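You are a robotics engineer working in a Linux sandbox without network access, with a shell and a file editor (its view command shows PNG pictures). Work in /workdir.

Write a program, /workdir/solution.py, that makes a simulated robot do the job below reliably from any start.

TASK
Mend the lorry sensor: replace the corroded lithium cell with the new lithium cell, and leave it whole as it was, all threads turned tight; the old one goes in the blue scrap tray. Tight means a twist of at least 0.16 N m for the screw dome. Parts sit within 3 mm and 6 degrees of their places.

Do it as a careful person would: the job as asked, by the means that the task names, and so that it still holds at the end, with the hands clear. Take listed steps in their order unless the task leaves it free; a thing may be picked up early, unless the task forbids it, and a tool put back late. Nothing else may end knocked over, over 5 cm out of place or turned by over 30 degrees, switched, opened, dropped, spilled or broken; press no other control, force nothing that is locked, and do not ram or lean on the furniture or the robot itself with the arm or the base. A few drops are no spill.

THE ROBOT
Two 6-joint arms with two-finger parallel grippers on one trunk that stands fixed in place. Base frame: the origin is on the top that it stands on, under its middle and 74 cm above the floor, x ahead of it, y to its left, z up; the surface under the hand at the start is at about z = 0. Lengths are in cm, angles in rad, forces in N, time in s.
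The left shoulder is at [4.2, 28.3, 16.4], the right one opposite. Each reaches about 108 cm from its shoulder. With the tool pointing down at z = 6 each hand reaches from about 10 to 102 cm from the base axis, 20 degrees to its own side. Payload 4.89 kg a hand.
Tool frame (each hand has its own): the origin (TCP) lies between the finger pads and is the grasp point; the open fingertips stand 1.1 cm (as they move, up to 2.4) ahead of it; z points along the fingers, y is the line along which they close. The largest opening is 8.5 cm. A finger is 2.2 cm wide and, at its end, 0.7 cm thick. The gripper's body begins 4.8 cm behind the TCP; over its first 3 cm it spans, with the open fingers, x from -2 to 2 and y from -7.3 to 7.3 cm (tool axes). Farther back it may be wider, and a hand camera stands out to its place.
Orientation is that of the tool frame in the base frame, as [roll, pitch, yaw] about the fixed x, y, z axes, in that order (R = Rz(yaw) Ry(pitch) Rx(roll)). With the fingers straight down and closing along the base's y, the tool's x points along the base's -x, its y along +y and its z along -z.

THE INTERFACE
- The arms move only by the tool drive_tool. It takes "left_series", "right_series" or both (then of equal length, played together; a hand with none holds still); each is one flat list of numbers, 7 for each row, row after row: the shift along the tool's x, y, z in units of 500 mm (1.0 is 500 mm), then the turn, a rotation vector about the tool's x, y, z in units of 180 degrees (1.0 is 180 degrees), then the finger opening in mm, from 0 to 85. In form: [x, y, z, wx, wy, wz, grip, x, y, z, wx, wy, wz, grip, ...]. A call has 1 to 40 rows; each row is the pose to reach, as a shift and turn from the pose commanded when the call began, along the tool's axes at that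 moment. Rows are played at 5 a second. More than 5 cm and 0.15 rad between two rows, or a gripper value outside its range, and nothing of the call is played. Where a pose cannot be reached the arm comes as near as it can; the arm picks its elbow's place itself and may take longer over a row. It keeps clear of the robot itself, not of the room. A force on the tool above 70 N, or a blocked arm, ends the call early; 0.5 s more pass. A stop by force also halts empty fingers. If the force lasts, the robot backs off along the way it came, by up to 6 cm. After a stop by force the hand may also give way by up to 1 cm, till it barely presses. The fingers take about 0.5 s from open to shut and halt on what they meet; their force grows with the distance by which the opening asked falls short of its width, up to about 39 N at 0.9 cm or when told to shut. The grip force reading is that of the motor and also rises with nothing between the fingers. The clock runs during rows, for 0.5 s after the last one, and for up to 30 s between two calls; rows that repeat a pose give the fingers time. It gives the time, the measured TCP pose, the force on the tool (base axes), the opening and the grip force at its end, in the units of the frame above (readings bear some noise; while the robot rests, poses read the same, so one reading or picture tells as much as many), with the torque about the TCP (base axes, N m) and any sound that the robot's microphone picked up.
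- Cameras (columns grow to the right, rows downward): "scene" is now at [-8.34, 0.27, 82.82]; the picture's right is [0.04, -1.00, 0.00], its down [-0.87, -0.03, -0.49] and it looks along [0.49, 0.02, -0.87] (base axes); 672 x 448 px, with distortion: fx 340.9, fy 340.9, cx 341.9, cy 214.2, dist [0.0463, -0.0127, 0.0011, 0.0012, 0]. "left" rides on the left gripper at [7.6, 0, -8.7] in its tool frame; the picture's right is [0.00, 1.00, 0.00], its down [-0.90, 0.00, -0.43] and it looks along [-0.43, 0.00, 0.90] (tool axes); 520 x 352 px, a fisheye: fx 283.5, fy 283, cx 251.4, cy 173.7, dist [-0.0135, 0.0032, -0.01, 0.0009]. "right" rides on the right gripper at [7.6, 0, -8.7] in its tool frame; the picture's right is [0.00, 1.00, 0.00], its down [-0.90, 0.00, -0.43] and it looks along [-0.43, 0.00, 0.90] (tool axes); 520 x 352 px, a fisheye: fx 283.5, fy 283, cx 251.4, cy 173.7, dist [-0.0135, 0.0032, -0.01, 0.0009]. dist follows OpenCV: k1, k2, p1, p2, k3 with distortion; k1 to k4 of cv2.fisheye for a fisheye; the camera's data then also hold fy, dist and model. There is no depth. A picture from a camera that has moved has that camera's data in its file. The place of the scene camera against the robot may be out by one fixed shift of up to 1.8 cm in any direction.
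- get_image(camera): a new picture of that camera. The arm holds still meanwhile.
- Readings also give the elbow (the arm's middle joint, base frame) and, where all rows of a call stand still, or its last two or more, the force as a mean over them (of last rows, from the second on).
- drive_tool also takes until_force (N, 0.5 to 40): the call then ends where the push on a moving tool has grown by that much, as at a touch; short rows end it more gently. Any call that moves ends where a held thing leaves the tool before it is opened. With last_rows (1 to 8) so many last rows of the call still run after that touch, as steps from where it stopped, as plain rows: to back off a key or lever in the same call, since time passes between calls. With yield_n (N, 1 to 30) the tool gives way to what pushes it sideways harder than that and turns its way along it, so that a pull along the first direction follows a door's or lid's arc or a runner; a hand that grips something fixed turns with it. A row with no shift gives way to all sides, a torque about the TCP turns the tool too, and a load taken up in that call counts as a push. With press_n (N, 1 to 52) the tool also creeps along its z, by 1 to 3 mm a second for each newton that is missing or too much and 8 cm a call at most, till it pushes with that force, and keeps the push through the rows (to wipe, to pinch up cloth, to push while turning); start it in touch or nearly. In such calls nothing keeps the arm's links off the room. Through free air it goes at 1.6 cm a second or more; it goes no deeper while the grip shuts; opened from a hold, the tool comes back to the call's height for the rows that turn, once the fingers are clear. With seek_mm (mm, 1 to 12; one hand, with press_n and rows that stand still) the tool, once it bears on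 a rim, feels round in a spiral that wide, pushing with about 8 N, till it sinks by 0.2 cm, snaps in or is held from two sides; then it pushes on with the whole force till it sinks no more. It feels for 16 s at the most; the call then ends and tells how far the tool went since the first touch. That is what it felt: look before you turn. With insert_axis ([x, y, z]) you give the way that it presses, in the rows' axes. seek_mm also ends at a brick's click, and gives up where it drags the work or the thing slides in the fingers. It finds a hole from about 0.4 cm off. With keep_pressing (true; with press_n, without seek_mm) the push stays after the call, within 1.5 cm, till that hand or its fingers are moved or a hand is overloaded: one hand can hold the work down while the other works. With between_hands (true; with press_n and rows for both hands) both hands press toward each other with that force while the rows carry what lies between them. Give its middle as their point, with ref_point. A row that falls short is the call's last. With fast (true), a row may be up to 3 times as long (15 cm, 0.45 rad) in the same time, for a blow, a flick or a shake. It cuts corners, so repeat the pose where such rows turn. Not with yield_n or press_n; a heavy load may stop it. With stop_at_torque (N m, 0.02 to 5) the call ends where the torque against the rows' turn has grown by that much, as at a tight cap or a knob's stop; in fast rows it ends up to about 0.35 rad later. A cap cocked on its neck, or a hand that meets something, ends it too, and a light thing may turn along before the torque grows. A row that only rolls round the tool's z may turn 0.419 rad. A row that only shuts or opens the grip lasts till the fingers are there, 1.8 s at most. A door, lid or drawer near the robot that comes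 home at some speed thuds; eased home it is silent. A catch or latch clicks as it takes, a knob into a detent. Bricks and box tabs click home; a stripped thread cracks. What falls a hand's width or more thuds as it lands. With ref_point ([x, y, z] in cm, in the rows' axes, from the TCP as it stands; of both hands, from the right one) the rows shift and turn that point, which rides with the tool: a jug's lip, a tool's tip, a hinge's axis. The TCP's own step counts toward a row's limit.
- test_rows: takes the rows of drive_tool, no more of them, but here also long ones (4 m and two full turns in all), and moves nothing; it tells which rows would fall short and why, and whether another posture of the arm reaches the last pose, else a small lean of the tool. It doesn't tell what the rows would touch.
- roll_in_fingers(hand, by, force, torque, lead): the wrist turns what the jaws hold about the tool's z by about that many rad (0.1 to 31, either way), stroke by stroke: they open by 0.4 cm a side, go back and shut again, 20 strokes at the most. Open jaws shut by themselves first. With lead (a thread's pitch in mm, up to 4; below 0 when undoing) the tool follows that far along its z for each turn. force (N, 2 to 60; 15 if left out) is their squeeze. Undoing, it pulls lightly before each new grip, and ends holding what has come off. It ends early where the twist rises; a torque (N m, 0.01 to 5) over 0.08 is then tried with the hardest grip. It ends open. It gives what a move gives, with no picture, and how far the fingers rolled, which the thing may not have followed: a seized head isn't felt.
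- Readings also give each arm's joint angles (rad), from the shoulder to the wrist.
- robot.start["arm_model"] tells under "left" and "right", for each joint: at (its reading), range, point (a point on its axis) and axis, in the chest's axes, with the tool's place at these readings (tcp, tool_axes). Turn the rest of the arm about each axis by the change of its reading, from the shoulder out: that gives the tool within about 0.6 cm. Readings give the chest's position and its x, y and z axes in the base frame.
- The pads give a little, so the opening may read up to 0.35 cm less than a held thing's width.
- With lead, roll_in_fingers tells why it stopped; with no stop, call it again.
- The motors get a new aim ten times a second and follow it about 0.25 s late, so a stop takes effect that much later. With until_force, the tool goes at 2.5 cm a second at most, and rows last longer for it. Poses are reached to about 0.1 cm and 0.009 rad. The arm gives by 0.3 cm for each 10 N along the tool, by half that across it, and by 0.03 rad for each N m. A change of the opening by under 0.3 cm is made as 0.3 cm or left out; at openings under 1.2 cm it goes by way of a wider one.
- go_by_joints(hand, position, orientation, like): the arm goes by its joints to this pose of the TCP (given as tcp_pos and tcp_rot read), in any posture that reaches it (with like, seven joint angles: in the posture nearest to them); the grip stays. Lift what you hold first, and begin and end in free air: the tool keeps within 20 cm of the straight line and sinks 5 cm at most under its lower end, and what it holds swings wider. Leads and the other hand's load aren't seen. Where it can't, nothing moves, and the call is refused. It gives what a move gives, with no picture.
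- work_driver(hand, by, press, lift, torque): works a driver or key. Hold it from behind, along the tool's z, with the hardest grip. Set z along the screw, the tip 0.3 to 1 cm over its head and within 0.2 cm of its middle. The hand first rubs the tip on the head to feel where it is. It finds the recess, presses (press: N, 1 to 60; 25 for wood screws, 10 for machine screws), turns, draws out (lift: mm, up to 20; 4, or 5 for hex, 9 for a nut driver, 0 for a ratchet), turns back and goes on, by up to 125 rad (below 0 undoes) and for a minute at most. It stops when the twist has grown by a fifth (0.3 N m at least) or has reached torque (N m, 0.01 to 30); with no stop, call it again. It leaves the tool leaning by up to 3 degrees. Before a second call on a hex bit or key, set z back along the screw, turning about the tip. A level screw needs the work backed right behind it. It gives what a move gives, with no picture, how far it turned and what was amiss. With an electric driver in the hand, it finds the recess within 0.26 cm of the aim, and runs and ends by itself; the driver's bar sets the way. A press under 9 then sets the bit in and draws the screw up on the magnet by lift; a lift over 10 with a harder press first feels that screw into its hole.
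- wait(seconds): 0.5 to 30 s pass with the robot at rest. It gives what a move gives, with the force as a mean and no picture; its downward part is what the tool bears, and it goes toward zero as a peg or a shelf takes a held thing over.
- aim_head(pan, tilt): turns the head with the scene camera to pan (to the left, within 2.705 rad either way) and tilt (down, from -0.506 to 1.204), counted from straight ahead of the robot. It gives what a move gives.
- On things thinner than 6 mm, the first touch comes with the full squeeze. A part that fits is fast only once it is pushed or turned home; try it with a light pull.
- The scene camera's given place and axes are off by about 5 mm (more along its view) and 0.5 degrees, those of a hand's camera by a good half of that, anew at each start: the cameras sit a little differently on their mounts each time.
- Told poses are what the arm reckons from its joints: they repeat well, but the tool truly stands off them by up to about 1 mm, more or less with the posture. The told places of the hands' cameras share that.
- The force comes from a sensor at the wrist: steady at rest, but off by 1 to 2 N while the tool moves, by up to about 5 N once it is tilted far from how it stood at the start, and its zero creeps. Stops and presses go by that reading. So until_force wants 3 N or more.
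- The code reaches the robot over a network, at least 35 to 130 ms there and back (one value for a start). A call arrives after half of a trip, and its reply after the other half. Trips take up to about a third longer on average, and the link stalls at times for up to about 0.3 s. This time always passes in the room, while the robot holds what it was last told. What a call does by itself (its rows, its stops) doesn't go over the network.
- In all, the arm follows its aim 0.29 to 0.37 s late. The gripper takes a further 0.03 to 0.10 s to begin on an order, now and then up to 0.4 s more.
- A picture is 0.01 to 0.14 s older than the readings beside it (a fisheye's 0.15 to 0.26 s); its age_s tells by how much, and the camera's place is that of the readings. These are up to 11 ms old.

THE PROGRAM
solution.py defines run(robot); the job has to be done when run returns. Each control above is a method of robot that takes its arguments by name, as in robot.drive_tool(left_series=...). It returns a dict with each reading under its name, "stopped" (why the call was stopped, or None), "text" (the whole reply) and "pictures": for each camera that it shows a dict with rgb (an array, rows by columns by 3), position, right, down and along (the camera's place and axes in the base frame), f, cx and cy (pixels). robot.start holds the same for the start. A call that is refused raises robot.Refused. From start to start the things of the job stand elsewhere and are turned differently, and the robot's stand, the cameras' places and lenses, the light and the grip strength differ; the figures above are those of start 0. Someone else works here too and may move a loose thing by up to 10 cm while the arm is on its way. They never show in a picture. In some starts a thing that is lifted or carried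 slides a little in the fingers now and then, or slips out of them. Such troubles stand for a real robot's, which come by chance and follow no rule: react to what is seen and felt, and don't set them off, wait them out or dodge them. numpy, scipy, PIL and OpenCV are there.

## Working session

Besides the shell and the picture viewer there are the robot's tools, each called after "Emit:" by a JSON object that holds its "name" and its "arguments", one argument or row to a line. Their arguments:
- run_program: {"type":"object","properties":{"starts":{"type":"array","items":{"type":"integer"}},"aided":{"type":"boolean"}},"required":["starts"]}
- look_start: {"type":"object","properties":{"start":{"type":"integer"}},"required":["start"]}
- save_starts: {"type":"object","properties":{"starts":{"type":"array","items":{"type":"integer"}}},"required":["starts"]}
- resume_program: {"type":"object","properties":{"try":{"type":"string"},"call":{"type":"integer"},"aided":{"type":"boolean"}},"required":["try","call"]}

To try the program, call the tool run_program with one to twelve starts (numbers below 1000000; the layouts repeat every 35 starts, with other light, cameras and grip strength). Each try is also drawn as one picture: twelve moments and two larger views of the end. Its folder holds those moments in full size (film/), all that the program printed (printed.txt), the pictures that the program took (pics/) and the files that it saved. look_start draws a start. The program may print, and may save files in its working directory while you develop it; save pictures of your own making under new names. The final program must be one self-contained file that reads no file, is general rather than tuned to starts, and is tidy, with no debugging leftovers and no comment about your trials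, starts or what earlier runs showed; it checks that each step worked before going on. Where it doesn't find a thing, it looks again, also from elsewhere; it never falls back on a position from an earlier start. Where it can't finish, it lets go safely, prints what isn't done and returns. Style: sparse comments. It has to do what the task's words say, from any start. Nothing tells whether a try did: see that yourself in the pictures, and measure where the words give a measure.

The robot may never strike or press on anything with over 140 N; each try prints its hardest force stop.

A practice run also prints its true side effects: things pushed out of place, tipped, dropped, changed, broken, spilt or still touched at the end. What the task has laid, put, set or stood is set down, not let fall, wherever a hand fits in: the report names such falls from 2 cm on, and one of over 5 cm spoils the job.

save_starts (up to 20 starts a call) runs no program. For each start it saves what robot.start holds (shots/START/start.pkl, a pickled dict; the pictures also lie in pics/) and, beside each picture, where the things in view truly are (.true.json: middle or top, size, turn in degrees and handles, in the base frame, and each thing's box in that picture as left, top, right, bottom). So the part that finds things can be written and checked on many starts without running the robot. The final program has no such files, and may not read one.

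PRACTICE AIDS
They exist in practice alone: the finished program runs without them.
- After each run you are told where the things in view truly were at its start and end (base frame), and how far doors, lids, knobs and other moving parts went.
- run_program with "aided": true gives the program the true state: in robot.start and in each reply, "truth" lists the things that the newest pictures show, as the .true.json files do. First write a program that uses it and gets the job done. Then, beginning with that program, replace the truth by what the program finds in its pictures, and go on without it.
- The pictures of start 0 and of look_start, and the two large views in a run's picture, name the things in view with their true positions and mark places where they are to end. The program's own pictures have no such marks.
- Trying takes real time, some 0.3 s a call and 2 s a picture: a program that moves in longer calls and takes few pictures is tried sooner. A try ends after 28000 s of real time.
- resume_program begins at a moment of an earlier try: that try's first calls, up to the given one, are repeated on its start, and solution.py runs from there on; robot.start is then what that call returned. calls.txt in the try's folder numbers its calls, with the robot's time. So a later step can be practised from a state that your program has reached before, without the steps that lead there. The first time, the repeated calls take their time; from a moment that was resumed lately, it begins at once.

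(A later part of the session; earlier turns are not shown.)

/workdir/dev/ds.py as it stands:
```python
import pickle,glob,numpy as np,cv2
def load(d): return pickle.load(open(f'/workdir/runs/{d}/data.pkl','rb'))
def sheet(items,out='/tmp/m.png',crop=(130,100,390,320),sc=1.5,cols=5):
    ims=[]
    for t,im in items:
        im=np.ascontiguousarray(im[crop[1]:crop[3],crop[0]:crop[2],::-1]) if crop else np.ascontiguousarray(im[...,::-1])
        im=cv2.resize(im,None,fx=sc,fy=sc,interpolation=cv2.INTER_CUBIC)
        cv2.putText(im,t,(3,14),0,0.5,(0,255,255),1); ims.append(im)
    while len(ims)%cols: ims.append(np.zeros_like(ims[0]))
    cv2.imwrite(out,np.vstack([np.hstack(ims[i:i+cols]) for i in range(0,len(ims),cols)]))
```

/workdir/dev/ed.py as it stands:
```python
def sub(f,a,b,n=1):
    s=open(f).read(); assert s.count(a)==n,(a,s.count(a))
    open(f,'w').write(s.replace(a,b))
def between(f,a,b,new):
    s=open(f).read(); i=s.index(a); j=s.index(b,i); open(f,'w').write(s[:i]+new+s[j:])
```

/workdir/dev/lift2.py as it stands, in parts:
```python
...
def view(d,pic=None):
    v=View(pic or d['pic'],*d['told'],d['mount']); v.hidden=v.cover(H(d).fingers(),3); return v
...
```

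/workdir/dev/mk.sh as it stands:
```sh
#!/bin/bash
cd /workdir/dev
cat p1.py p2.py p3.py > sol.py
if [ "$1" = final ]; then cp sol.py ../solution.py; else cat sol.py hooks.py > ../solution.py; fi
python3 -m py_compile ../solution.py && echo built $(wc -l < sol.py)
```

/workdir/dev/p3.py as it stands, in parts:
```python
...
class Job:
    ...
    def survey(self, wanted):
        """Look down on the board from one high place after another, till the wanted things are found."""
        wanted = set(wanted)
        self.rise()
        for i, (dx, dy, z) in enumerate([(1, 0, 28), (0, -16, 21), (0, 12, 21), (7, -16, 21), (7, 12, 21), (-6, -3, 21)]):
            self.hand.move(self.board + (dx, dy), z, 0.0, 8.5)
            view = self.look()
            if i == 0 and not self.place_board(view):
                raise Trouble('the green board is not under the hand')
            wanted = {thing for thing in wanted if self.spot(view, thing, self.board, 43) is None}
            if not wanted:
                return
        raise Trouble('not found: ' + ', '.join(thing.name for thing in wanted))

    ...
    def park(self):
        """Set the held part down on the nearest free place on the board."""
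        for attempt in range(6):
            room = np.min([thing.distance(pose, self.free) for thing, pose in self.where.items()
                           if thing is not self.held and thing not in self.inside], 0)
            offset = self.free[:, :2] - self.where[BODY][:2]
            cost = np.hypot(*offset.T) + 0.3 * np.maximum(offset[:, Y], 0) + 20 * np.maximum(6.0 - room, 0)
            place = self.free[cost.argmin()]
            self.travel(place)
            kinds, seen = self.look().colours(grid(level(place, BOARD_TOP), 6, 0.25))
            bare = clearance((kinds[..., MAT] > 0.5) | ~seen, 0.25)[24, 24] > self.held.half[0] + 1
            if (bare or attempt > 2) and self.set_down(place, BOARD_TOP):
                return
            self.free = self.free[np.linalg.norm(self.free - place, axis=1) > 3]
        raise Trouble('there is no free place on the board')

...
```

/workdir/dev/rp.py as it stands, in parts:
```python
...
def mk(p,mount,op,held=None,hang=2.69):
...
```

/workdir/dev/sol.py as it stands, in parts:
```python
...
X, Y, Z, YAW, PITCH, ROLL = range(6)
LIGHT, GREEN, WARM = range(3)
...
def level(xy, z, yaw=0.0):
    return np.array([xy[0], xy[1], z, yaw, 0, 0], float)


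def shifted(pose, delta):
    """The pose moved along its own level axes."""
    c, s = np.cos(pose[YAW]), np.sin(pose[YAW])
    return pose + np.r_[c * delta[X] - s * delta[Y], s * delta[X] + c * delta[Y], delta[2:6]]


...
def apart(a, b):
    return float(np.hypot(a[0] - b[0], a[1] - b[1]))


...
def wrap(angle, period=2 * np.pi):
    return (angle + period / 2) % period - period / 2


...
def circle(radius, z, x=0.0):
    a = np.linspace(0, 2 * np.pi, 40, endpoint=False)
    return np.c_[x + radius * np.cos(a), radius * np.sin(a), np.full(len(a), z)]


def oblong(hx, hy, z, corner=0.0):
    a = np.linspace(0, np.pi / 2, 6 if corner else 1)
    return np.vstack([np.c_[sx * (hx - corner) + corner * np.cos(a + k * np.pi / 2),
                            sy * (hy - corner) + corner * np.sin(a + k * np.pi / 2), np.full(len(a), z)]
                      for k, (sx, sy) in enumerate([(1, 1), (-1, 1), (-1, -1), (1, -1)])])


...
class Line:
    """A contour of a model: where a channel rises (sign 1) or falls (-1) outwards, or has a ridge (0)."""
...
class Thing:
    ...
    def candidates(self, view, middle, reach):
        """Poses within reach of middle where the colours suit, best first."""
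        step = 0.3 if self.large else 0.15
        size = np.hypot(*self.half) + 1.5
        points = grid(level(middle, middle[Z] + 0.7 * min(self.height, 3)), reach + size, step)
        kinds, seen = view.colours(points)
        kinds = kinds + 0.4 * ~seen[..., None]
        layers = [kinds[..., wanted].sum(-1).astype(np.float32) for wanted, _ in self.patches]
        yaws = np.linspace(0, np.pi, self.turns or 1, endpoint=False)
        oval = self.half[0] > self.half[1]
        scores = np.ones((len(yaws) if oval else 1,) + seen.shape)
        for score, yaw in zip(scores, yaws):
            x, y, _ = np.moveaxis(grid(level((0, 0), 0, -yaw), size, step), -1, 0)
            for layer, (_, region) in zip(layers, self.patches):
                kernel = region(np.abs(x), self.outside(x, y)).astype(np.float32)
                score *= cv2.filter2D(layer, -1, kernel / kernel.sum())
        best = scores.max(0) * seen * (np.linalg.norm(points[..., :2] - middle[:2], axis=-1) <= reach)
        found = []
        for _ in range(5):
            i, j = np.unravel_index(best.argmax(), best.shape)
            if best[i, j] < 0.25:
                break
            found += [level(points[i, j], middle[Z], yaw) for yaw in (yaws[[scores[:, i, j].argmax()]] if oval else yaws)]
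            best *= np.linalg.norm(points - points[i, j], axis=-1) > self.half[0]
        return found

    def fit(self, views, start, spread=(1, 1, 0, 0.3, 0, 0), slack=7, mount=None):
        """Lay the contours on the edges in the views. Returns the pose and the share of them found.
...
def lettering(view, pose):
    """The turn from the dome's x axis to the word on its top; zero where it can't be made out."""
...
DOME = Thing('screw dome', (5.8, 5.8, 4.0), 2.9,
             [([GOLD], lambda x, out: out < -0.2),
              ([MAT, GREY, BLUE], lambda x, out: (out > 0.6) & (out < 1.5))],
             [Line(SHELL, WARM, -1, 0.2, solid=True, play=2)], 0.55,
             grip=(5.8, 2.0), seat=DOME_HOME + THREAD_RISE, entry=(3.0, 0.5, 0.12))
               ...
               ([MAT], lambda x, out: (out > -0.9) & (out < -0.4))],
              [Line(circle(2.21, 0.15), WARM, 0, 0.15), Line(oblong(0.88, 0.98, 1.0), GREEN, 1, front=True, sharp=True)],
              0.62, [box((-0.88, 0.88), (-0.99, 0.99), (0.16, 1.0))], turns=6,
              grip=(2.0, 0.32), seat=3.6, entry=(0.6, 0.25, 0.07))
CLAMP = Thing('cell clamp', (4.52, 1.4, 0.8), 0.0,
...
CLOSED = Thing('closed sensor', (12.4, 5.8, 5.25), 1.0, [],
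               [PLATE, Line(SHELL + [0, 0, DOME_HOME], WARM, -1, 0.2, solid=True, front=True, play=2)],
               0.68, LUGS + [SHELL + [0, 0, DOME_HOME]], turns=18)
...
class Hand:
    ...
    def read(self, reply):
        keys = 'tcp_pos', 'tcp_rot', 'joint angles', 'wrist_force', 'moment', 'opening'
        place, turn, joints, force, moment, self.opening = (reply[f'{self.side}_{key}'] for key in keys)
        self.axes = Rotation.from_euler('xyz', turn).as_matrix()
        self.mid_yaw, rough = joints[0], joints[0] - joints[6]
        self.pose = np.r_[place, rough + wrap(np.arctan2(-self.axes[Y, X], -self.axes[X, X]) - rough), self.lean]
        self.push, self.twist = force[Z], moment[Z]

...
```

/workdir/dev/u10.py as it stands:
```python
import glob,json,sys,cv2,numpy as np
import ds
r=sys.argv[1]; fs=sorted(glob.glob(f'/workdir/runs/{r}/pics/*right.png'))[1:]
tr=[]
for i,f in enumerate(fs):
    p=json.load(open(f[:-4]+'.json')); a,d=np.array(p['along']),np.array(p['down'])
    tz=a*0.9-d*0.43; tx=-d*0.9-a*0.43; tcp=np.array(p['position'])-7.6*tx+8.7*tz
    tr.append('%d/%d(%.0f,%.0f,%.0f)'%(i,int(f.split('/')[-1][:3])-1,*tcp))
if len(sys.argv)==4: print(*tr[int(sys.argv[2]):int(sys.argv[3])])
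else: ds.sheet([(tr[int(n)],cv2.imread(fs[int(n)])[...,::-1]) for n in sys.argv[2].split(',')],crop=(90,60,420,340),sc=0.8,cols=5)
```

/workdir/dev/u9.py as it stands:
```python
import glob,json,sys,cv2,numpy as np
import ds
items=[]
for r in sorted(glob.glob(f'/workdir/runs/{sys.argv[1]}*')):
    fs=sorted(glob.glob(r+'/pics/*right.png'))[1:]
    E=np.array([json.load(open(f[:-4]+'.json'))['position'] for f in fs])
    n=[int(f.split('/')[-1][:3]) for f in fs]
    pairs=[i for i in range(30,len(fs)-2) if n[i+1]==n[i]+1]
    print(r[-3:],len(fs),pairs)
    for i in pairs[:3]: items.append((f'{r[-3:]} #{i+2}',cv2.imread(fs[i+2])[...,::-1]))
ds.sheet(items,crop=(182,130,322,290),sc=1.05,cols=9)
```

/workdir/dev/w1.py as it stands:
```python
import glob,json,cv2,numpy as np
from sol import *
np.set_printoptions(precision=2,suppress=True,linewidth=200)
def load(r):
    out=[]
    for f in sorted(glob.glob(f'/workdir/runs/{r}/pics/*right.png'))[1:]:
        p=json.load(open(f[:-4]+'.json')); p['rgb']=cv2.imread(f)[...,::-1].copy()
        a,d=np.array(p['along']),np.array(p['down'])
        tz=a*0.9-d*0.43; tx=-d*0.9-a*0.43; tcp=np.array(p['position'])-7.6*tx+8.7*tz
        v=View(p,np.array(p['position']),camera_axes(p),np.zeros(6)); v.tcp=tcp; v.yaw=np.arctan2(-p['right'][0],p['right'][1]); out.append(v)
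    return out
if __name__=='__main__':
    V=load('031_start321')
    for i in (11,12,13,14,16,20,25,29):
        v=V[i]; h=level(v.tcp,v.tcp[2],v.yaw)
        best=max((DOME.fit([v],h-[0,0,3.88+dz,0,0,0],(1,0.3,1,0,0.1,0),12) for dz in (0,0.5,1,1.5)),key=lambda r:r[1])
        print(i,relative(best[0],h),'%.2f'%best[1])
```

View /tmp/m.png

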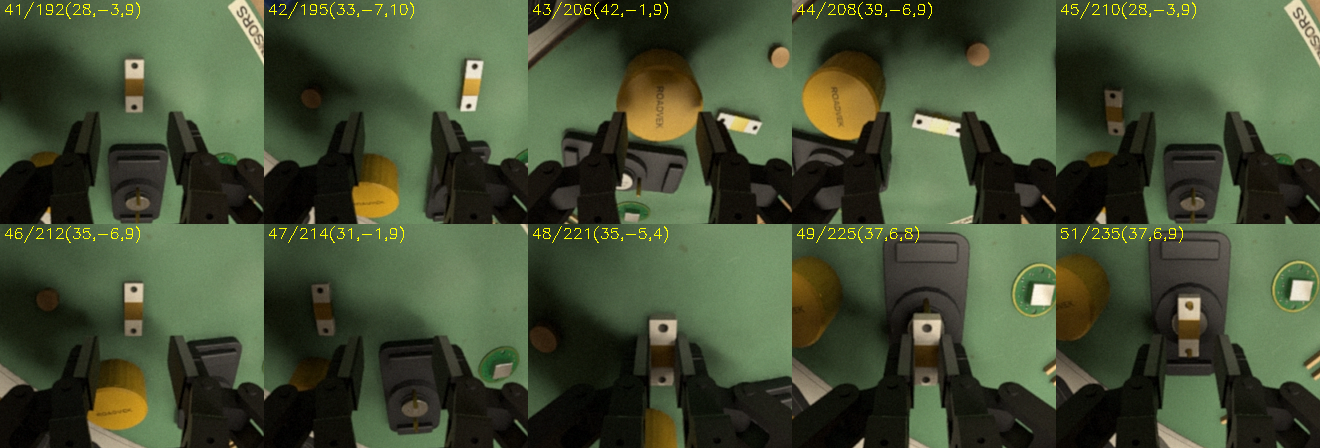

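Emit:
{"name": "run_program", "arguments": {
  "starts": [361,362,363,364,365,366,367,368,369,370,371,372]
}}

```text
start 361: the program ran to its end; ended at 459 s after 291 calls; force stops 0; side effects: none; picture: runs/047_start361/film.png
truly, at the start (base frame, cm): lorry sensor body middle [25.2, 2.2, 3.2], turned -49.0 degrees; new lithium cell middle [37.5, -3.1, 2.3], turned -91.0 degrees; screw dome middle [25.2, 2.2, 4.4], turned -49.0 degrees; blue scrap tray top [29.2, -13.9, 1.5], turned -91.0 degrees; lorry sensor leaflet middle [59.8, 9.0, 13.3], turned -90.0 degrees; scrap tray middle [29.2, -13.9, 2.3], turned -91.0 degrees; green parts board middle [31.8, 12.1, 1.0], turned -91.0 degrees
truly, at the end (base frame, cm): lorry sensor body middle [25.2, 2.4, 3.2], turned -47.0 degrees; new lithium cell middle [25.2, 2.5, 3.5], turned -48.0 degrees; screw dome middle [25.2, 2.4, 4.4], turned -46.0 degrees; corroded lithium cell middle [29.1, -13.9, 1.9], turned -48.0 degrees; blue scrap tray top [29.2, -13.8, 1.5], turned -91.0 degrees; scrap tray middle [29.2, -13.8, 2.3], turned -91.0 degrees; green parts board middle [31.8, 12.1, 1.0], turned -91.0 degrees; lorry sensor leaflet middle [59.8, 9.0, 13.3], turned -90.0 degrees
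The sensor is mended, its dome tightened to 0.48 N m; the corroded cell is in the tray.

start 362: the program ran to its end; ended at 439 s after 284 calls; force stops 0; side effects: none; picture: runs/047_start362/film.png
truly, at the start (base frame, cm): lorry sensor body middle [40.4, 8.3, 3.2], turned -95.0 degrees; new lithium cell middle [37.7, -5.0, 2.3], turned -90.0 degrees; screw dome middle [40.4, 8.3, 4.4], turned -95.0 degrees; blue scrap tray top [29.8, -16.1, 1.5], turned -90.0 degrees; lorry sensor leaflet middle [59.8, 9.0, 13.3], turned -90.0 degrees; green parts board middle [31.6, 9.9, 1.0], turned -90.0 degrees
truly, at the end (base frame, cm): lorry sensor body middle [40.6, 8.4, 3.2], turned -92.0 degrees; new lithium cell middle [40.6, 8.4, 3.5], turned -93.0 degrees; screw dome middle [40.6, 8.4, 4.4], turned -91.0 degrees; corroded lithium cell middle [29.9, -16.6, 1.9], turned -95.0 degrees; blue scrap tray top [29.8, -16.1, 1.5], turned -90.0 degrees; scrap tray middle [29.8, -16.1, 2.3], turned -90.0 degrees; green parts board middle [31.6, 9.9, 1.0], turned -90.0 degrees; lorry sensor leaflet middle [59.8, 9.0, 13.3], turned -90.0 degrees
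The sensor is mended, its dome tightened to 0.67 N m; the corroded cell is in the tray.

start 363: the program ran to its end; ended at 476 s after 281 calls; force stops 0; side effects: none; picture: runs/047_start363/film.png
truly, at the start (base frame, cm): lorry sensor body middle [26.6, 10.4, 3.2], turned -96.0 degrees; new lithium cell middle [39.0, -6.0, 2.3], turned -90.0 degrees; screw dome middle [26.6, 10.4, 4.4], turned -96.0 degrees; blue scrap tray top [29.1, -4.9, 1.5], turned -118.0 degrees; lorry sensor leaflet middle [59.8, 9.0, 13.3], turned -90.0 degrees; scrap tray middle [29.1, -4.9, 2.3], turned -118.0 degrees; green parts board middle [33.0, 9.0, 1.0], turned -90.0 degrees
truly, at the end (base frame, cm): lorry sensor body middle [26.8, 10.6, 3.2], turned -93.0 degrees; new lithium cell middle [26.8, 10.6, 3.5], turned -93.0 degrees; screw dome middle [26.8, 10.6, 4.4], turned -93.0 degrees; corroded lithium cell middle [29.1, -5.0, 1.9], turned -95.0 degrees; blue scrap tray top [29.1, -4.9, 1.5], turned -118.0 degrees; scrap tray middle [29.1, -4.9, 2.3], turned -118.0 degrees; green parts board middle [33.0, 9.0, 1.0], turned -90.0 degrees; lorry sensor leaflet middle [59.8, 9.0, 13.3], turned -90.0 degrees
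The sensor is mended, its dome tightened to 0.43 N m; the corroded cell is in the tray.

start 364: the program ran to its end; ended at 473 s after 296 calls; force stops 0; side effects: none; picture: runs/047_start364/film.png
truly, at the start (base frame, cm): lorry sensor body middle [35.0, 3.2, 3.2], turned -139.0 degrees; new lithium cell middle [37.6, -10.8, 2.3], turned -90.0 degrees; screw dome middle [35.0, 3.2, 4.4], turned -139.0 degrees; blue scrap tray top [29.7, -21.9, 1.5], turned -90.0 degrees; lorry sensor leaflet middle [59.6, 11.2, 13.3], turned -90.0 degrees; green parts board middle [31.6, 4.1, 1.0], turned -90.0 degrees; scrap tray middle [29.7, -21.9, 2.3], turned -90.0 degrees
truly, at the end (base frame, cm): lorry sensor body middle [35.1, 3.3, 3.2], turned -136.0 degrees; new lithium cell middle [35.1, 3.4, 3.5], turned -135.0 degrees; screw dome middle [35.1, 3.3, 4.4], turned -137.0 degrees; corroded lithium cell middle [29.7, -22.0, 1.9], turned -138.0 degrees; blue scrap tray top [29.7, -21.9, 1.5], turned -90.0 degrees; scrap tray middle [29.7, -21.9, 2.3], turned -90.0 degrees; green parts board middle [31.6, 4.2, 1.0], turned -90.0 degrees
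The sensor is mended, its dome tightened to 0.43 N m; the corroded cell is in the tray.

start 365: the program ran to its end; ended at 521 s after 327 calls; force stops 0; side effects: none; picture: runs/047_start365/film.png
truly, at the start (base frame, cm): lorry sensor body middle [37.2, -1.5, 3.2], turned -84.0 degrees; new lithium cell middle [39.0, -11.0, 2.3], turned -90.0 degrees; screw dome middle [37.2, -1.5, 4.4], turned -84.0 degrees; blue scrap tray top [31.0, -22.0, 1.5], turned -90.0 degrees; lorry sensor leaflet middle [59.8, 4.0, 13.3], turned -90.0 degrees; green parts board middle [33.0, 4.0, 1.0], turned -90.0 degrees; scrap tray middle [31.0, -22.0, 2.3], turned -90.0 degrees
truly, at the end (base frame, cm): lorry sensor body middle [37.4, -1.4, 3.2], turned -81.0 degrees; new lithium cell middle [37.3, -1.4, 3.5], turned -81.0 degrees; screw dome middle [37.4, -1.4, 4.4], turned -83.0 degrees; corroded lithium cell middle [31.0, -21.9, 1.9], turned -84.0 degrees; blue scrap tray top [31.0, -22.0, 1.5], turned -90.0 degrees; scrap tray middle [31.0, -22.0, 2.3], turned -90.0 degrees; green parts board middle [33.0, 4.0, 1.0], turned -90.0 degrees; lorry sensor leaflet middle [59.8, 4.0, 13.3], turned -90.0 degrees
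The sensor is mended, its dome tightened to 0.45 N m; the corroded cell is in the tray.

start 366: the program ran to its end; ended at 476 s after 285 calls; force stops 0; side effects: none; picture: runs/047_start366/film.png
truly, at the start (base frame, cm): lorry sensor body middle [24.3, 5.8, 3.2], turned -56.0 degrees; new lithium cell middle [38.1, -8.8, 2.3], turned -89.0 degrees; screw dome middle [24.3, 5.8, 4.4], turned -56.0 degrees; blue scrap tray top [30.3, -19.9, 1.5], turned -89.0 degrees; lorry sensor leaflet middle [59.8, 9.0, 13.3], turned -90.0 degrees; scrap tray middle [30.3, -19.9, 2.3], turned -89.0 degrees; green parts board middle [31.9, 6.1, 1.0], turned -89.0 degrees
truly, at the end (base frame, cm): lorry sensor body middle [24.5, 6.1, 3.2], turned -53.0 degrees; new lithium cell middle [24.5, 6.2, 3.5], turned -52.0 degrees; screw dome middle [24.5, 6.1, 4.4], turned -60.0 degrees; corroded lithium cell middle [30.3, -19.8, 1.9], turned -55.0 degrees; blue scrap tray top [30.3, -19.9, 1.5], turned -89.0 degrees; scrap tray middle [30.3, -19.9, 2.3], turned -89.0 degrees; green parts board middle [32.0, 6.1, 1.0], turned -89.0 degrees; lorry sensor leaflet middle [59.8, 9.0, 13.3], turned -90.0 degrees
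The sensor is mended, its dome tightened to 0.46 N m; the corroded cell is in the tray.

start 367: the program ran to its end; ended at 431 s after 281 calls; force stops 0; side effects: none; picture: runs/047_start367/film.png
truly, at the start (base frame, cm): lorry sensor body middle [26.7, 2.4, 3.2], turned -70.0 degrees; new lithium cell middle [37.9, -5.3, 2.3], turned -89.0 degrees; screw dome middle [26.7, 2.4, 4.4], turned -70.0 degrees; blue scrap tray top [30.0, -16.3, 1.5], turned -89.0 degrees; lorry sensor leaflet middle [59.8, 9.0, 13.3], turned -90.0 degrees; scrap tray middle [30.0, -16.3, 2.3], turned -89.0 degrees; green parts board middle [31.7, 9.7, 1.0], turned -89.0 degrees
truly, at the end (base frame, cm): lorry sensor body middle [26.8, 2.6, 3.2], turned -69.0 degrees; new lithium cell middle [26.8, 2.7, 3.5], turned -68.0 degrees; screw dome middle [26.8, 2.6, 4.4], turned -70.0 degrees; corroded lithium cell middle [30.0, -16.4, 1.9], turned -70.0 degrees; blue scrap tray top [30.0, -16.3, 1.5], turned -89.0 degrees; scrap tray middle [30.0, -16.3, 2.3], turned -89.0 degrees; green parts board middle [31.7, 9.7, 1.0], turned -89.0 degrees; lorry sensor leaflet middle [59.8, 9.0, 13.3], turned -90.0 degrees
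The sensor is mended, its dome tightened to 0.45 N m; the corroded cell is in the tray.

start 368: the program ran to its end; ended at 450 s after 276 calls; force stops 0; side effects: none; picture: runs/047_start368/film.png
truly, at the start (base frame, cm): lorry sensor body middle [32.7, 11.4, 3.2], turned -130.0 degrees; new lithium cell middle [37.1, -8.8, 2.3], turned -89.0 degrees; screw dome middle [32.7, 11.4, 4.4], turned -130.0 degrees; blue scrap tray top [29.4, -20.0, 1.5], turned -89.0 degrees; lorry sensor leaflet middle [59.6, 10.3, 13.3], turned -90.0 degrees; scrap tray middle [29.4, -20.0, 2.3], turned -89.0 degrees
truly, at the end (base frame, cm): lorry sensor body middle [32.8, 11.5, 3.2], turned -128.0 degrees; new lithium cell middle [32.8, 11.5, 3.5], turned -126.0 degrees; screw dome middle [32.8, 11.5, 4.4], turned -126.0 degrees; corroded lithium cell middle [29.3, -20.1, 1.9], turned -130.0 degrees; blue scrap tray top [29.4, -20.0, 1.5], turned -89.0 degrees; scrap tray middle [29.4, -20.0, 2.3], turned -89.0 degrees; green parts board middle [30.8, 6.1, 1.0], turned -89.0 degrees; lorry sensor leaflet middle [59.6, 10.3, 13.3], turned -90.0 degrees
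The sensor is mended, its dome tightened to 0.69 N m; the corroded cell is in the tray.

start 369: the program ran to its end; ended at 420 s after 277 calls; force stops 0; side effects: none; picture: runs/047_start369/film.png
truly, at the start (base frame, cm): lorry sensor body middle [25.3, -4.1, 3.2], turned -112.0 degrees; new lithium cell middle [37.2, -11.0, 2.3], turned -90.0 degrees; screw dome middle [25.3, -4.1, 4.4], turned -112.0 degrees; blue scrap tray top [29.2, -22.0, 1.5], turned -90.0 degrees; lorry sensor leaflet middle [59.9, 11.2, 13.3], turned -91.0 degrees; green parts board middle [31.2, 4.0, 1.0], turned -90.0 degrees
truly, at the end (base frame, cm): lorry sensor body middle [25.4, -4.0, 3.2], turned -107.0 degrees; new lithium cell middle [25.4, -4.0, 3.5], turned -106.0 degrees; screw dome middle [25.4, -4.0, 4.4], turned -106.0 degrees; corroded lithium cell middle [29.2, -22.1, 1.9], turned -112.0 degrees; blue scrap tray top [29.2, -22.0, 1.5], turned -90.0 degrees; scrap tray middle [29.2, -22.0, 2.3], turned -90.0 degrees; green parts board middle [31.2, 4.0, 1.0], turned -90.0 degrees
The sensor is mended, its dome tightened to 0.58 N m; the corroded cell is in the tray.

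start 370: the program ran to its end; ended at 454 s after 286 calls; force stops 0; side effects: none; picture: runs/047_start370/film.png
truly, at the start (base frame, cm): lorry sensor body middle [26.8, 0.6, 3.2], turned -119.0 degrees; new lithium cell middle [37.9, -8.2, 2.3], turned -90.0 degrees; screw dome middle [26.8, 0.6, 4.4], turned -119.0 degrees; blue scrap tray top [30.0, -19.2, 1.5], turned -90.0 degrees; lorry sensor leaflet middle [59.8, 4.0, 13.3], turned -90.0 degrees; scrap tray middle [30.0, -19.2, 2.3], turned -90.0 degrees; green parts board middle [31.8, 6.8, 1.0], turned -90.0 degrees
truly, at the end (base frame, cm): lorry sensor body middle [26.7, 0.7, 3.2], turned -118.0 degrees; new lithium cell middle [26.7, 0.7, 3.5], turned -118.0 degrees; screw dome middle [26.7, 0.7, 4.4], turned -117.0 degrees; corroded lithium cell middle [30.0, -19.3, 1.9], turned -119.0 degrees; blue scrap tray top [30.0, -19.2, 1.5], turned -90.0 degrees; scrap tray middle [30.0, -19.2, 2.3], turned -90.0 degrees; green parts board middle [31.8, 6.8, 1.0], turned -90.0 degrees; lorry sensor leaflet middle [59.8, 4.0, 13.3], turned -90.0 degrees
The sensor is mended, its dome tightened to 0.65 N m; the corroded cell is in the tray.

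start 371: the program ran to its end; ended at 456 s after 282 calls; force stops 0; side effects: none; picture: runs/047_start371/film.png
truly, at the start (base frame, cm): lorry sensor body middle [37.6, 9.2, 3.2], turned -62.0 degrees; new lithium cell middle [38.5, -9.4, 2.3], turned -89.0 degrees; screw dome middle [37.6, 9.2, 4.4], turned -62.0 degrees; blue scrap tray top [30.6, -20.5, 1.5], turned -89.0 degrees; lorry sensor leaflet middle [59.8, 4.0, 13.3], turned -90.0 degrees; scrap tray middle [30.6, -20.5, 2.3], turned -89.0 degrees; green parts board middle [32.3, 5.5, 1.0], turned -89.0 degrees
truly, at the end (base frame, cm): lorry sensor body middle [37.7, 9.3, 3.2], turned -60.0 degrees; new lithium cell middle [37.8, 9.3, 3.5], turned -59.0 degrees; screw dome middle [37.7, 9.3, 4.4], turned -59.0 degrees; corroded lithium cell middle [30.6, -20.6, 1.9], turned -62.0 degrees; blue scrap tray top [30.6, -20.5, 1.5], turned -89.0 degrees; scrap tray middle [30.6, -20.5, 2.3], turned -89.0 degrees; green parts board middle [32.3, 5.5, 1.0], turned -89.0 degrees; lorry sensor leaflet middle [59.8, 4.0, 13.3], turned -90.0 degrees
The sensor is mended, its dome tightened to 0.57 N m; the corroded cell is in the tray.

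start 372: the program ran to its end; ended at 465 s after 281 calls; force stops 0; side effects: none; picture: runs/047_start372/film.png
truly, at the start (base frame, cm): lorry sensor body middle [21.8, 8.2, 3.2], turned -81.0 degrees; new lithium cell middle [37.9, -6.7, 2.3], turned -89.0 degrees; screw dome middle [21.8, 8.2, 4.4], turned -81.0 degrees; blue scrap tray top [30.1, -17.8, 1.5], turned -89.0 degrees; lorry sensor leaflet middle [59.8, 9.0, 13.3], turned -90.0 degrees; scrap tray middle [30.1, -17.8, 2.3], turned -89.0 degrees; green parts board middle [31.6, 8.2, 1.0], turned -89.0 degrees
truly, at the end (base frame, cm): lorry sensor body middle [21.8, 8.5, 3.2], turned -78.0 degrees; new lithium cell middle [21.8, 8.5, 3.5], turned -76.0 degrees; screw dome middle [21.8, 8.5, 4.4], turned -75.0 degrees; corroded lithium cell middle [30.3, -17.8, 1.9], turned -80.0 degrees; blue scrap tray top [30.1, -17.8, 1.5], turned -89.0 degrees; scrap tray middle [30.1, -17.8, 2.3], turned -89.0 degrees; green parts board middle [31.7, 8.3, 1.0], turned -89.0 degrees; lorry sensor leaflet middle [59.8, 9.0, 13.3], turned -90.0 degrees
The sensor is mended, its dome tightened to 0.47 N m; the corroded cell is in the tray.
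```

```bash
cd /workdir/dev && python3 u9.py 047; python3 u10.py 047_start365 10 80; cat > lt.py <<'E'
import sys
from w1 import *
for r,b0 in (('047_start366',(24.3,5.9,-56)),('040_start330',(37.3,-1.5,-84)),('047_start367',(26.7,2.5,-70))):
    V=load(r); out=[]
    for i,v in enumerate(V):
        if i<8 or (15<i<53): continue
        best=(None,0)
        for z in (1.1,2.35,2.73,v.tcp[2]-3.88):
            p,s=DOME.fit([v],level(v.tcp,z,np.radians(b0[2])),slack=20)
            if s>best[1]: best=(p,s)
        if best[1]>0.6: out.append('%d z%.1f %.1f'%(i,best[0][2],np.degrees(lettering(v,best[0]))))
    print(r,*out,sep=' | ')
E
python3 lt.py
```

```text
361 67 [38, 45, 51, 57]
362 68 [39, 45, 51, 58]
363 66 [38, 44, 50, 56]
364 72 [38, 44, 50, 56, 62]
365 78 [38, 44, 50, 56, 62, 68]
366 67 [39, 45, 51, 57]
367 67 [39, 45, 51, 57]
368 67 [38, 44, 50, 57]
369 66 [38, 44, 50, 56]
370 67 [39, 45, 51, 57]
371 67 [38, 44, 50, 57]
372 67 [39, 45, 51, 57]
10/67(37,-2,9) 11/74(37,-2,7) 12/76(37,-2,7) 13/80(28,-4,12) 14/88(28,-4,9) 15/91(34,-2,9) 16/93(37,-2,9) 17/100(37,-2,7) 18/102(37,-2,8) 19/106(27,5,9) 20/114(27,5,9) 21/116(33,6,9) 22/118(37,-2,9) 23/125(37,-2,6) 24/127(37,-2,7) 25/131(43,10,8) 26/139(43,9,9) 27/141(37,9,9) 28/143(37,-2,9) 29/150(37,-2,6) 30/152(37,-2,6) 31/155(31,-21,8) 32/163(31,-22,9) 33/165(31,-16,9) 34/168(31,-22,9) 35/170(39,-11,9) 36/172(39,-5,9) 37/179(39,-11,5) 38/183(37,-2,8) 39/184(37,-2,8) 40/193(37,-2,9) 41/195(43,10,9) 42/197(37,9,9) 43/204(43,10,4) 44/208(37,-2,9) 45/209(37,-2,8) 46/218(37,-2,9) 47/220(27,5,9) 48/222(33,6,9) 49/229(27,5,4) 50/233(37,-2,9) 51/234(37,-2,9) 52/237(27,5,9) 53/245(27,5,9) 54/247(33,6,9) 55/253(27,5,4) 56/258(37,-2,9) 57/259(37,-2,9) 58/262(27,5,9) 59/270(27,5,9) 60/272(33,6,9) 61/278(27,5,4) 62/282(37,-2,9) 63/283(37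,-2,9) 64/292(37,-2,9) 65/294(28,-4,9) 66/296(34,-2,9) 67/303(28,-4,5) 68/307(37,-1,12) 69/308(37,-1,12) 70/319(37,-2,9) 71/321(37,-2,9) 72/335(37,-2,9) 73/358(37,-1,10) 74/361(37,-1,9) 75/364(31,-22,9) 76/366(31,-16,9) 77/369(31,-22,9)
047_start366 | 8 z2.4 0.1 | 9 z2.4 -39.1 | 10 z2.7 -77.7 | 11 z2.7 -77.3 | 12 z3.3 -77.4 | 13 z7.8 -78.5 | 14 z1.1 -77.0 | 54 z1.1 -77.2 | 56 z1.1 -79.2 | 57 z7.8 -5.0 | 58 z7.8 -5.5 | 59 z2.7 -6.8 | 60 z2.7 -6.9 | 61 z2.4 32.7 | 62 z2.4 -5.4 | 63 z2.4 -4.2
040_start330 | 8 z2.7 -0.8 | 9 z2.7 -38.9 | 10 z2.7 -78.1 | 11 z2.7 0.0 | 12 z3.3 0.0 | 13 z7.8 0.0 | 14 z1.1 -79.8 | 54 z1.1 -78.0 | 56 z1.1 -79.7 | 57 z7.7 -6.3 | 58 z7.7 -6.0 | 59 z2.7 -6.2 | 60 z2.7 -5.0 | 61 z2.7 32.1 | 62 z2.7 -5.7 | 63 z2.4 -6.3
047_start367 | 8 z2.4 -0.0 | 9 z2.4 -40.4 | 10 z2.4 -80.1 | 11 z2.4 -85.0 | 12 z2.7 0.0 | 14 z1.1 -80.7 | 54 z1.1 -79.1 | 56 z1.0 -83.2 | 57 z7.8 -2.5 | 58 z7.8 -2.3 | 59 z2.4 -0.5 | 60 z2.4 0.1 | 61 z2.4 38.7 | 62 z2.4 0.0
```

View /tmp/m.png

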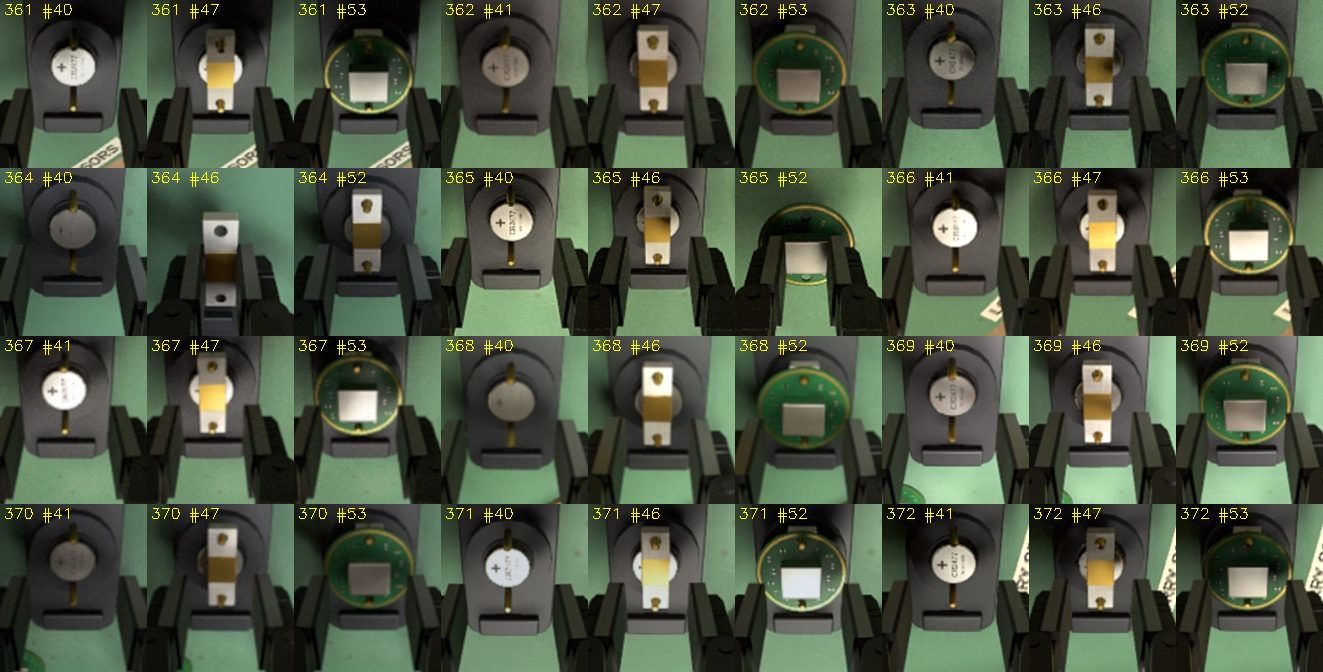

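```bash
cd /workdir/dev && cat > lt2.py <<'E'
import sys,glob,pickle,re,numpy as np
from sol import *
from lift2 import view
rows=[]
for f in sorted(sum((glob.glob(f'/workdir/runs/{p}*/log.txt') for p in sys.argv[1:]),[])):
    try: D=pickle.load(open(f[:-7]+'data.pkl','rb'))
    except Exception: continue
    last={}
    for m in re.finditer(r'fit screw dome \[view(\d+),view(\d+)\] \[.*?\] -> \[(.*?)\] (\S+)',open(f).read()):
        p=np.array(m.group(3).split(),float)
        if abs(p[2]-1.1)<0.005: last[int(m.group(1)),int(m.group(2))]=p
    for (a,b),p in last.items():
        t=(D[a]['truth'] or {}).get('screw dome')
        if not t or not isinstance(D[a].get('pose'),tuple): continue
        key=[k for k in t if 'turn' in k or 'yaw' in k][0]
        true=np.radians(t[key]); pose=level(p,1.1,true)
        if apart(p,t['middle'])>0.5: continue
        rows.append([np.degrees(wrap(p[3]-true,np.pi))]+[np.degrees(lettering(view(D[i]),pose)) for i in (a,b)])
R=np.array(rows); print(len(R))
for name,v in (('prior',R[:,0]),('first',R[:,1]),('second',R[:,2]),('smaller',np.where(abs(R[:,1])<abs(R[:,2]),R[:,1],R[:,2]))):
    print(name,'zero',(v==0).sum(),'median %.1f'%np.median(v),np.sort(v)[[0,1,2,3,-4,-3,-2,-1]].round(1))
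E
python3 lt2.py 02 030 04; python3 - <<'E'
import glob,cv2,ds
it=[]
for r,ns in (('364',(44,45,52,58)),('365',(50,51,57,63,64))):
    fs=sorted(glob.glob(f'/workdir/runs/047_start{r}/pics/*right.png'))[1:]
    it+=[(f'{r} #{n}',cv2.imread(fs[n])[...,::-1]) for n in ns]
ds.sheet(it,crop=(182,130,322,290),sc=1.05,cols=9)
E
```

```text
Traceback (most recent call last):
  File "/workdir/dev/lt2.py", line 17, in <module>
    if apart(p,t['middle'])>0.5: continue
               ~^^^^^^^^^^
KeyError: 'middle'
```

View /tmp/m.png

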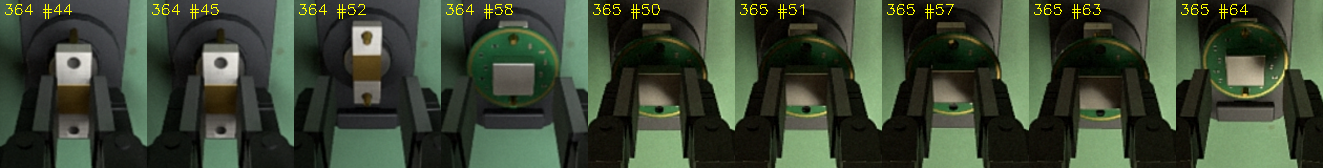

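```bash
cd /workdir/dev && python3 -c "
import pickle
D=pickle.load(open('../runs/045_start346/data.pkl','rb')); print(D[14]['truth']['screw dome'])"; sed -i "s/t\['middle'\]/[v for k,v in t.items() if isinstance(v,list) and len(v)==3][0]/" lt2.py; python3 lt2.py 02 030 04
```

```text
{'name': 'screw dome', 'centre': [37.9, 15.5, 3.2], 'size': [5.8, 5.8, 4.1], 'yaw': -133.0, 'tilt': 0, 'foot_top_z': [1.1, 5.2]}
122
prior zero 0 median -0.3 [-2.5 -2.5 -2.4 -2.4 80.3 80.5 80.5 86.7]
first zero 1 median -0.4 [-3.4 -2.9 -2.5 -2.3  1.   1.   1.2  1.5]
second zero 0 median -0.5 [-4.5 -3.5 -3.1 -3.   2.5  2.9  3.   3.6]
smaller zero 1 median -0.2 [-1.9 -1.6 -1.5 -1.3  0.8  0.8  0.9  1. ]
```

```bash
cd /workdir/dev && python3 u10.py 047_start366 52 60; python3 u10.py 040_start330 52 60; python3 - <<'E'
from rp import *
items=[]
for r,b0 in (('047_start366',(24.3,5.8,-56)),('040_start330',(37.2,-1.6,-84))):
    P=load(r); mount=np.zeros(6)
    body,s=CLOSED.fit([mk(p,np.zeros(6),8.5) for p in P[1:8]],level(b0,1.1,np.radians(b0[2])),(5,5,0,1,0,0),12,mount)
    v=mk(P[14],mount,7.2); p,s=DOME.fit([v],level(v.tcp,1.1,body[3]-np.radians(78.3)),slack=20)
    for i,op in ((14,7.2),(15,7.2),(54,3.4),(55,3.4)):
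        v=mk(P[i],mount,op); q,s=DOME.fit([v],p,slack=12)
        print(r,i,q[:4],'%.2f'%s,'%.1f'%np.degrees(lettering(v,q)),'hand yaw rel %.0f'%np.degrees(wrap(v.tcp[3]-q[3],np.pi)))
    for i in (56,57,59):
        v=mk(P[i],mount,5.8); print(i,'hand yaw vs body %.1f'%np.degrees(wrap(v.tcp[3]-body[3],np.pi)))
E
```

```text
52/242(25,6,9) 53/250(25,6,9) 54/252(33,9,10) 55/254(37,5,10) 56/261(33,9,5) 57/265(25,6,12) 58/266(25,6,12) 59/277(25,6,9)
52/236(37,-2,9) 53/244(37,-2,9) 54/247(28,-4,9) 55/249(34,-2,9) 56/255(28,-4,5) 57/260(37,-2,12) 58/261(37,-2,12) 59/272(37,-2,9)
047_start366 14 [33.09  9.14  1.1  -2.34] 0.84 1.0 hand yaw rel 1
047_start366 15 [33.07  9.11  1.1  -2.34] 0.82 1.3 hand yaw rel 1
047_start366 54 [33.1   9.14  1.1  -2.34] 0.89 1.0 hand yaw rel 1
047_start366 55 [33.08  9.11  1.1  -2.34] 0.93 0.8 hand yaw rel 1
56 hand yaw vs body -77.7
57 hand yaw vs body 1.1
59 hand yaw vs body 0.8
040_start330 14 [28.38 -3.46  1.1  -2.83] 0.90 -0.7 hand yaw rel 1
040_start330 15 [28.42 -3.45  1.1  -2.83] 0.84 -0.1 hand yaw rel 1
040_start330 54 [28.39 -3.43  1.1  -2.83] 0.87 0.4 hand yaw rel -0
040_start330 55 [28.39 -3.48  1.1  -2.83] 0.79 -0.5 hand yaw rel -0
56 hand yaw vs body -77.7
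57 hand yaw vs body 1.0
59 hand yaw vs body 1.1
```

```bash
cd /workdir/dev && cat > lt3.py <<'E'
import sys,glob,pickle,re,numpy as np
from sol import *
from lift2 import view
rows=[]
for f in sorted(sum((glob.glob(f'/workdir/runs/{p}*/log.txt') for p in sys.argv[1:]),[])):
    try: D=pickle.load(open(f[:-7]+'data.pkl','rb'))
    except Exception: continue
    for m in re.finditer(r'= slid view(\d+)',open(f).read()):
        d=D[int(m.group(1))]; t=(d['truth'] or {}).get('screw dome')
        if d['held']!='screw dome' or not t or not isinstance(d.get('pose'),tuple): continue
        ax=d['pose'][1]; hand=np.r_[d['pose'][0],np.arctan2(-ax[Y,X],-ax[X,X]),0,0]
        pose=shifted(hand,d['in_hand'][:6] if len(d['in_hand'])>5 else np.r_[d['in_hand'],0,0])
        err=np.degrees(wrap(np.radians(t['yaw'])-pose[YAW],np.pi)); L=np.degrees(lettering(view(d),pose))
        rows.append((err,L,L-err))
R=np.array(rows); print(len(R))
for k,name in enumerate(('true turn','read','miss')): print(name,'zero',(R[:,k]==0).sum(),'median %.1f'%np.median(R[:,k]),np.sort(R[:,k])[[0,1,2,3,-4,-3,-2,-1]].round(1))
E
python3 lt3.py 02 03 04; python3 - <<'E'
import ast,re
s=open('/workdir/solution.py').read(); t=ast.parse(s)
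names={n.name for n in ast.walk(t) if isinstance(n,(ast.FunctionDef,ast.ClassDef))}|{n.id for n in ast.walk(t) if isinstance(n,ast.Name) and isinstance(n.ctx,ast.Store)}|{n.attr for n in ast.walk(t) if isinstance(n,ast.Attribute) and isinstance(n.ctx,ast.Store)}
print('used once:',[n for n in names if len(re.findall(r'\b'+n+r'\b',s))<2])
print('long:',[(i+1,len(l)) for i,l in enumerate(s.split('\n')) if len(l)>120])
print([l.strip()[l.strip().index('#'):] for l in s.split('\n') if '#' in l])
E
```

```text
123
true turn zero 0 median 0.7 [-84.7 -50.7 -50.6 -49.7  47.8  54.   54.4  86.9]
read zero 40 median 0.0 [-19.7 -14.2 -10.9 -10.2  33.4  49.   52.2  53.9]
miss zero 0 median -0.5 [-86.9 -41.2 -40.7 -40.7  49.7  50.6  50.7  84.7]
used once: ['run', 'ROLL']
long: [(295, 122), (376, 121), (566, 122)]
["# Lengths are in cm. A pose is [x, y, z, yaw, pitch, roll] of the middle of a thing's underside.", "# pressing leaves the arm's own aim lower than it was told", '# Seeing', "# a wide search may settle on a shadow's edge", '# it may lean on something', '# glare depends on the side', '# Moving', '# Steps of the job', '# once back on the thread, it has to be turned in first']
```

```bash
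cd /workdir/dev && cp p3.py p3.bak4 && sed -n '295p;376p;566p' sol.py && python3 - <<'E'
from ed import sub
sub('p3.py',"""        for attempt in range(6):
            room = np.min(""","""        for attempt in range(6):
            if not len(self.free):
                break
            room = np.min(""")
sub('p3.py',"""        for i, (dx, dy, z) in enumerate([(1, 0, 28), (0, -16, 21), (0, 12, 21), (7, -16, 21), (7, 12, 21), (-6, -3, 21)]):
""","""        places = [(1, 0, 28), (0, -16, 21), (0, 12, 21), (7, -16, 21), (7, 12, 21), (-6, -3, 21)]
        for i, (dx, dy, z) in enumerate(places):
""")
sub('p2.py',"""            found += [level(points[i, j], middle[Z], yaw) for yaw in (yaws[[scores[:, i, j].argmax()]] if oval else yaws)]
""","""            suited = yaws[[scores[:, i, j].argmax()]] if oval else yaws
            found += [level(points[i, j], middle[Z], yaw) for yaw in suited]
""")
sub('p2.py',"""              [Line(circle(2.21, 0.15), WARM, 0, 0.15), Line(oblong(0.88, 0.98, 1.0), GREEN, 1, front=True, sharp=True)],
""","""              [Line(circle(2.21, 0.15), WARM, 0, 0.15),
               Line(oblong(0.88, 0.98, 1.0), GREEN, 1, front=True, sharp=True)],
""")
E
./mk.sh final && diff ../runs/047_start361/solution.py ../solution.py; awk 'length>120' ../solution.py | wc -l
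```

```text
            found += [level(points[i, j], middle[Z], yaw) for yaw in (yaws[[scores[:, i, j].argmax()]] if oval else yaws)]
              [Line(circle(2.21, 0.15), WARM, 0, 0.15), Line(oblong(0.88, 0.98, 1.0), GREEN, 1, front=True, sharp=True)],
        for i, (dx, dy, z) in enumerate([(1, 0, 28), (0, -16, 21), (0, 12, 21), (7, -16, 21), (7, 12, 21), (-6, -3, 21)]):
built 1037
295c295,296
<             found += [level(points[i, j], middle[Z], yaw) for yaw in (yaws[[scores[:, i, j].argmax()]] if oval else yaws)]
---
>             suited = yaws[[scores[:, i, j].argmax()]] if oval else yaws
>             found += [level(points[i, j], middle[Z], yaw) for yaw in suited]
376c377,378
<               [Line(circle(2.21, 0.15), WARM, 0, 0.15), Line(oblong(0.88, 0.98, 1.0), GREEN, 1, front=True, sharp=True)],
---
>               [Line(circle(2.21, 0.15), WARM, 0, 0.15),
>                Line(oblong(0.88, 0.98, 1.0), GREEN, 1, front=True, sharp=True)],
566c568,569
<         for i, (dx, dy, z) in enumerate([(1, 0, 28), (0, -16, 21), (0, 12, 21), (7, -16, 21), (7, 12, 21), (-6, -3, 21)]):
---
>         places = [(1, 0, 28), (0, -16, 21), (0, 12, 21), (7, -16, 21), (7, 12, 21), (-6, -3, 21)]
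>         for i, (dx, dy, z) in enumerate(places):
813a817,818
>             if not len(self.free):
>                 break
0
```

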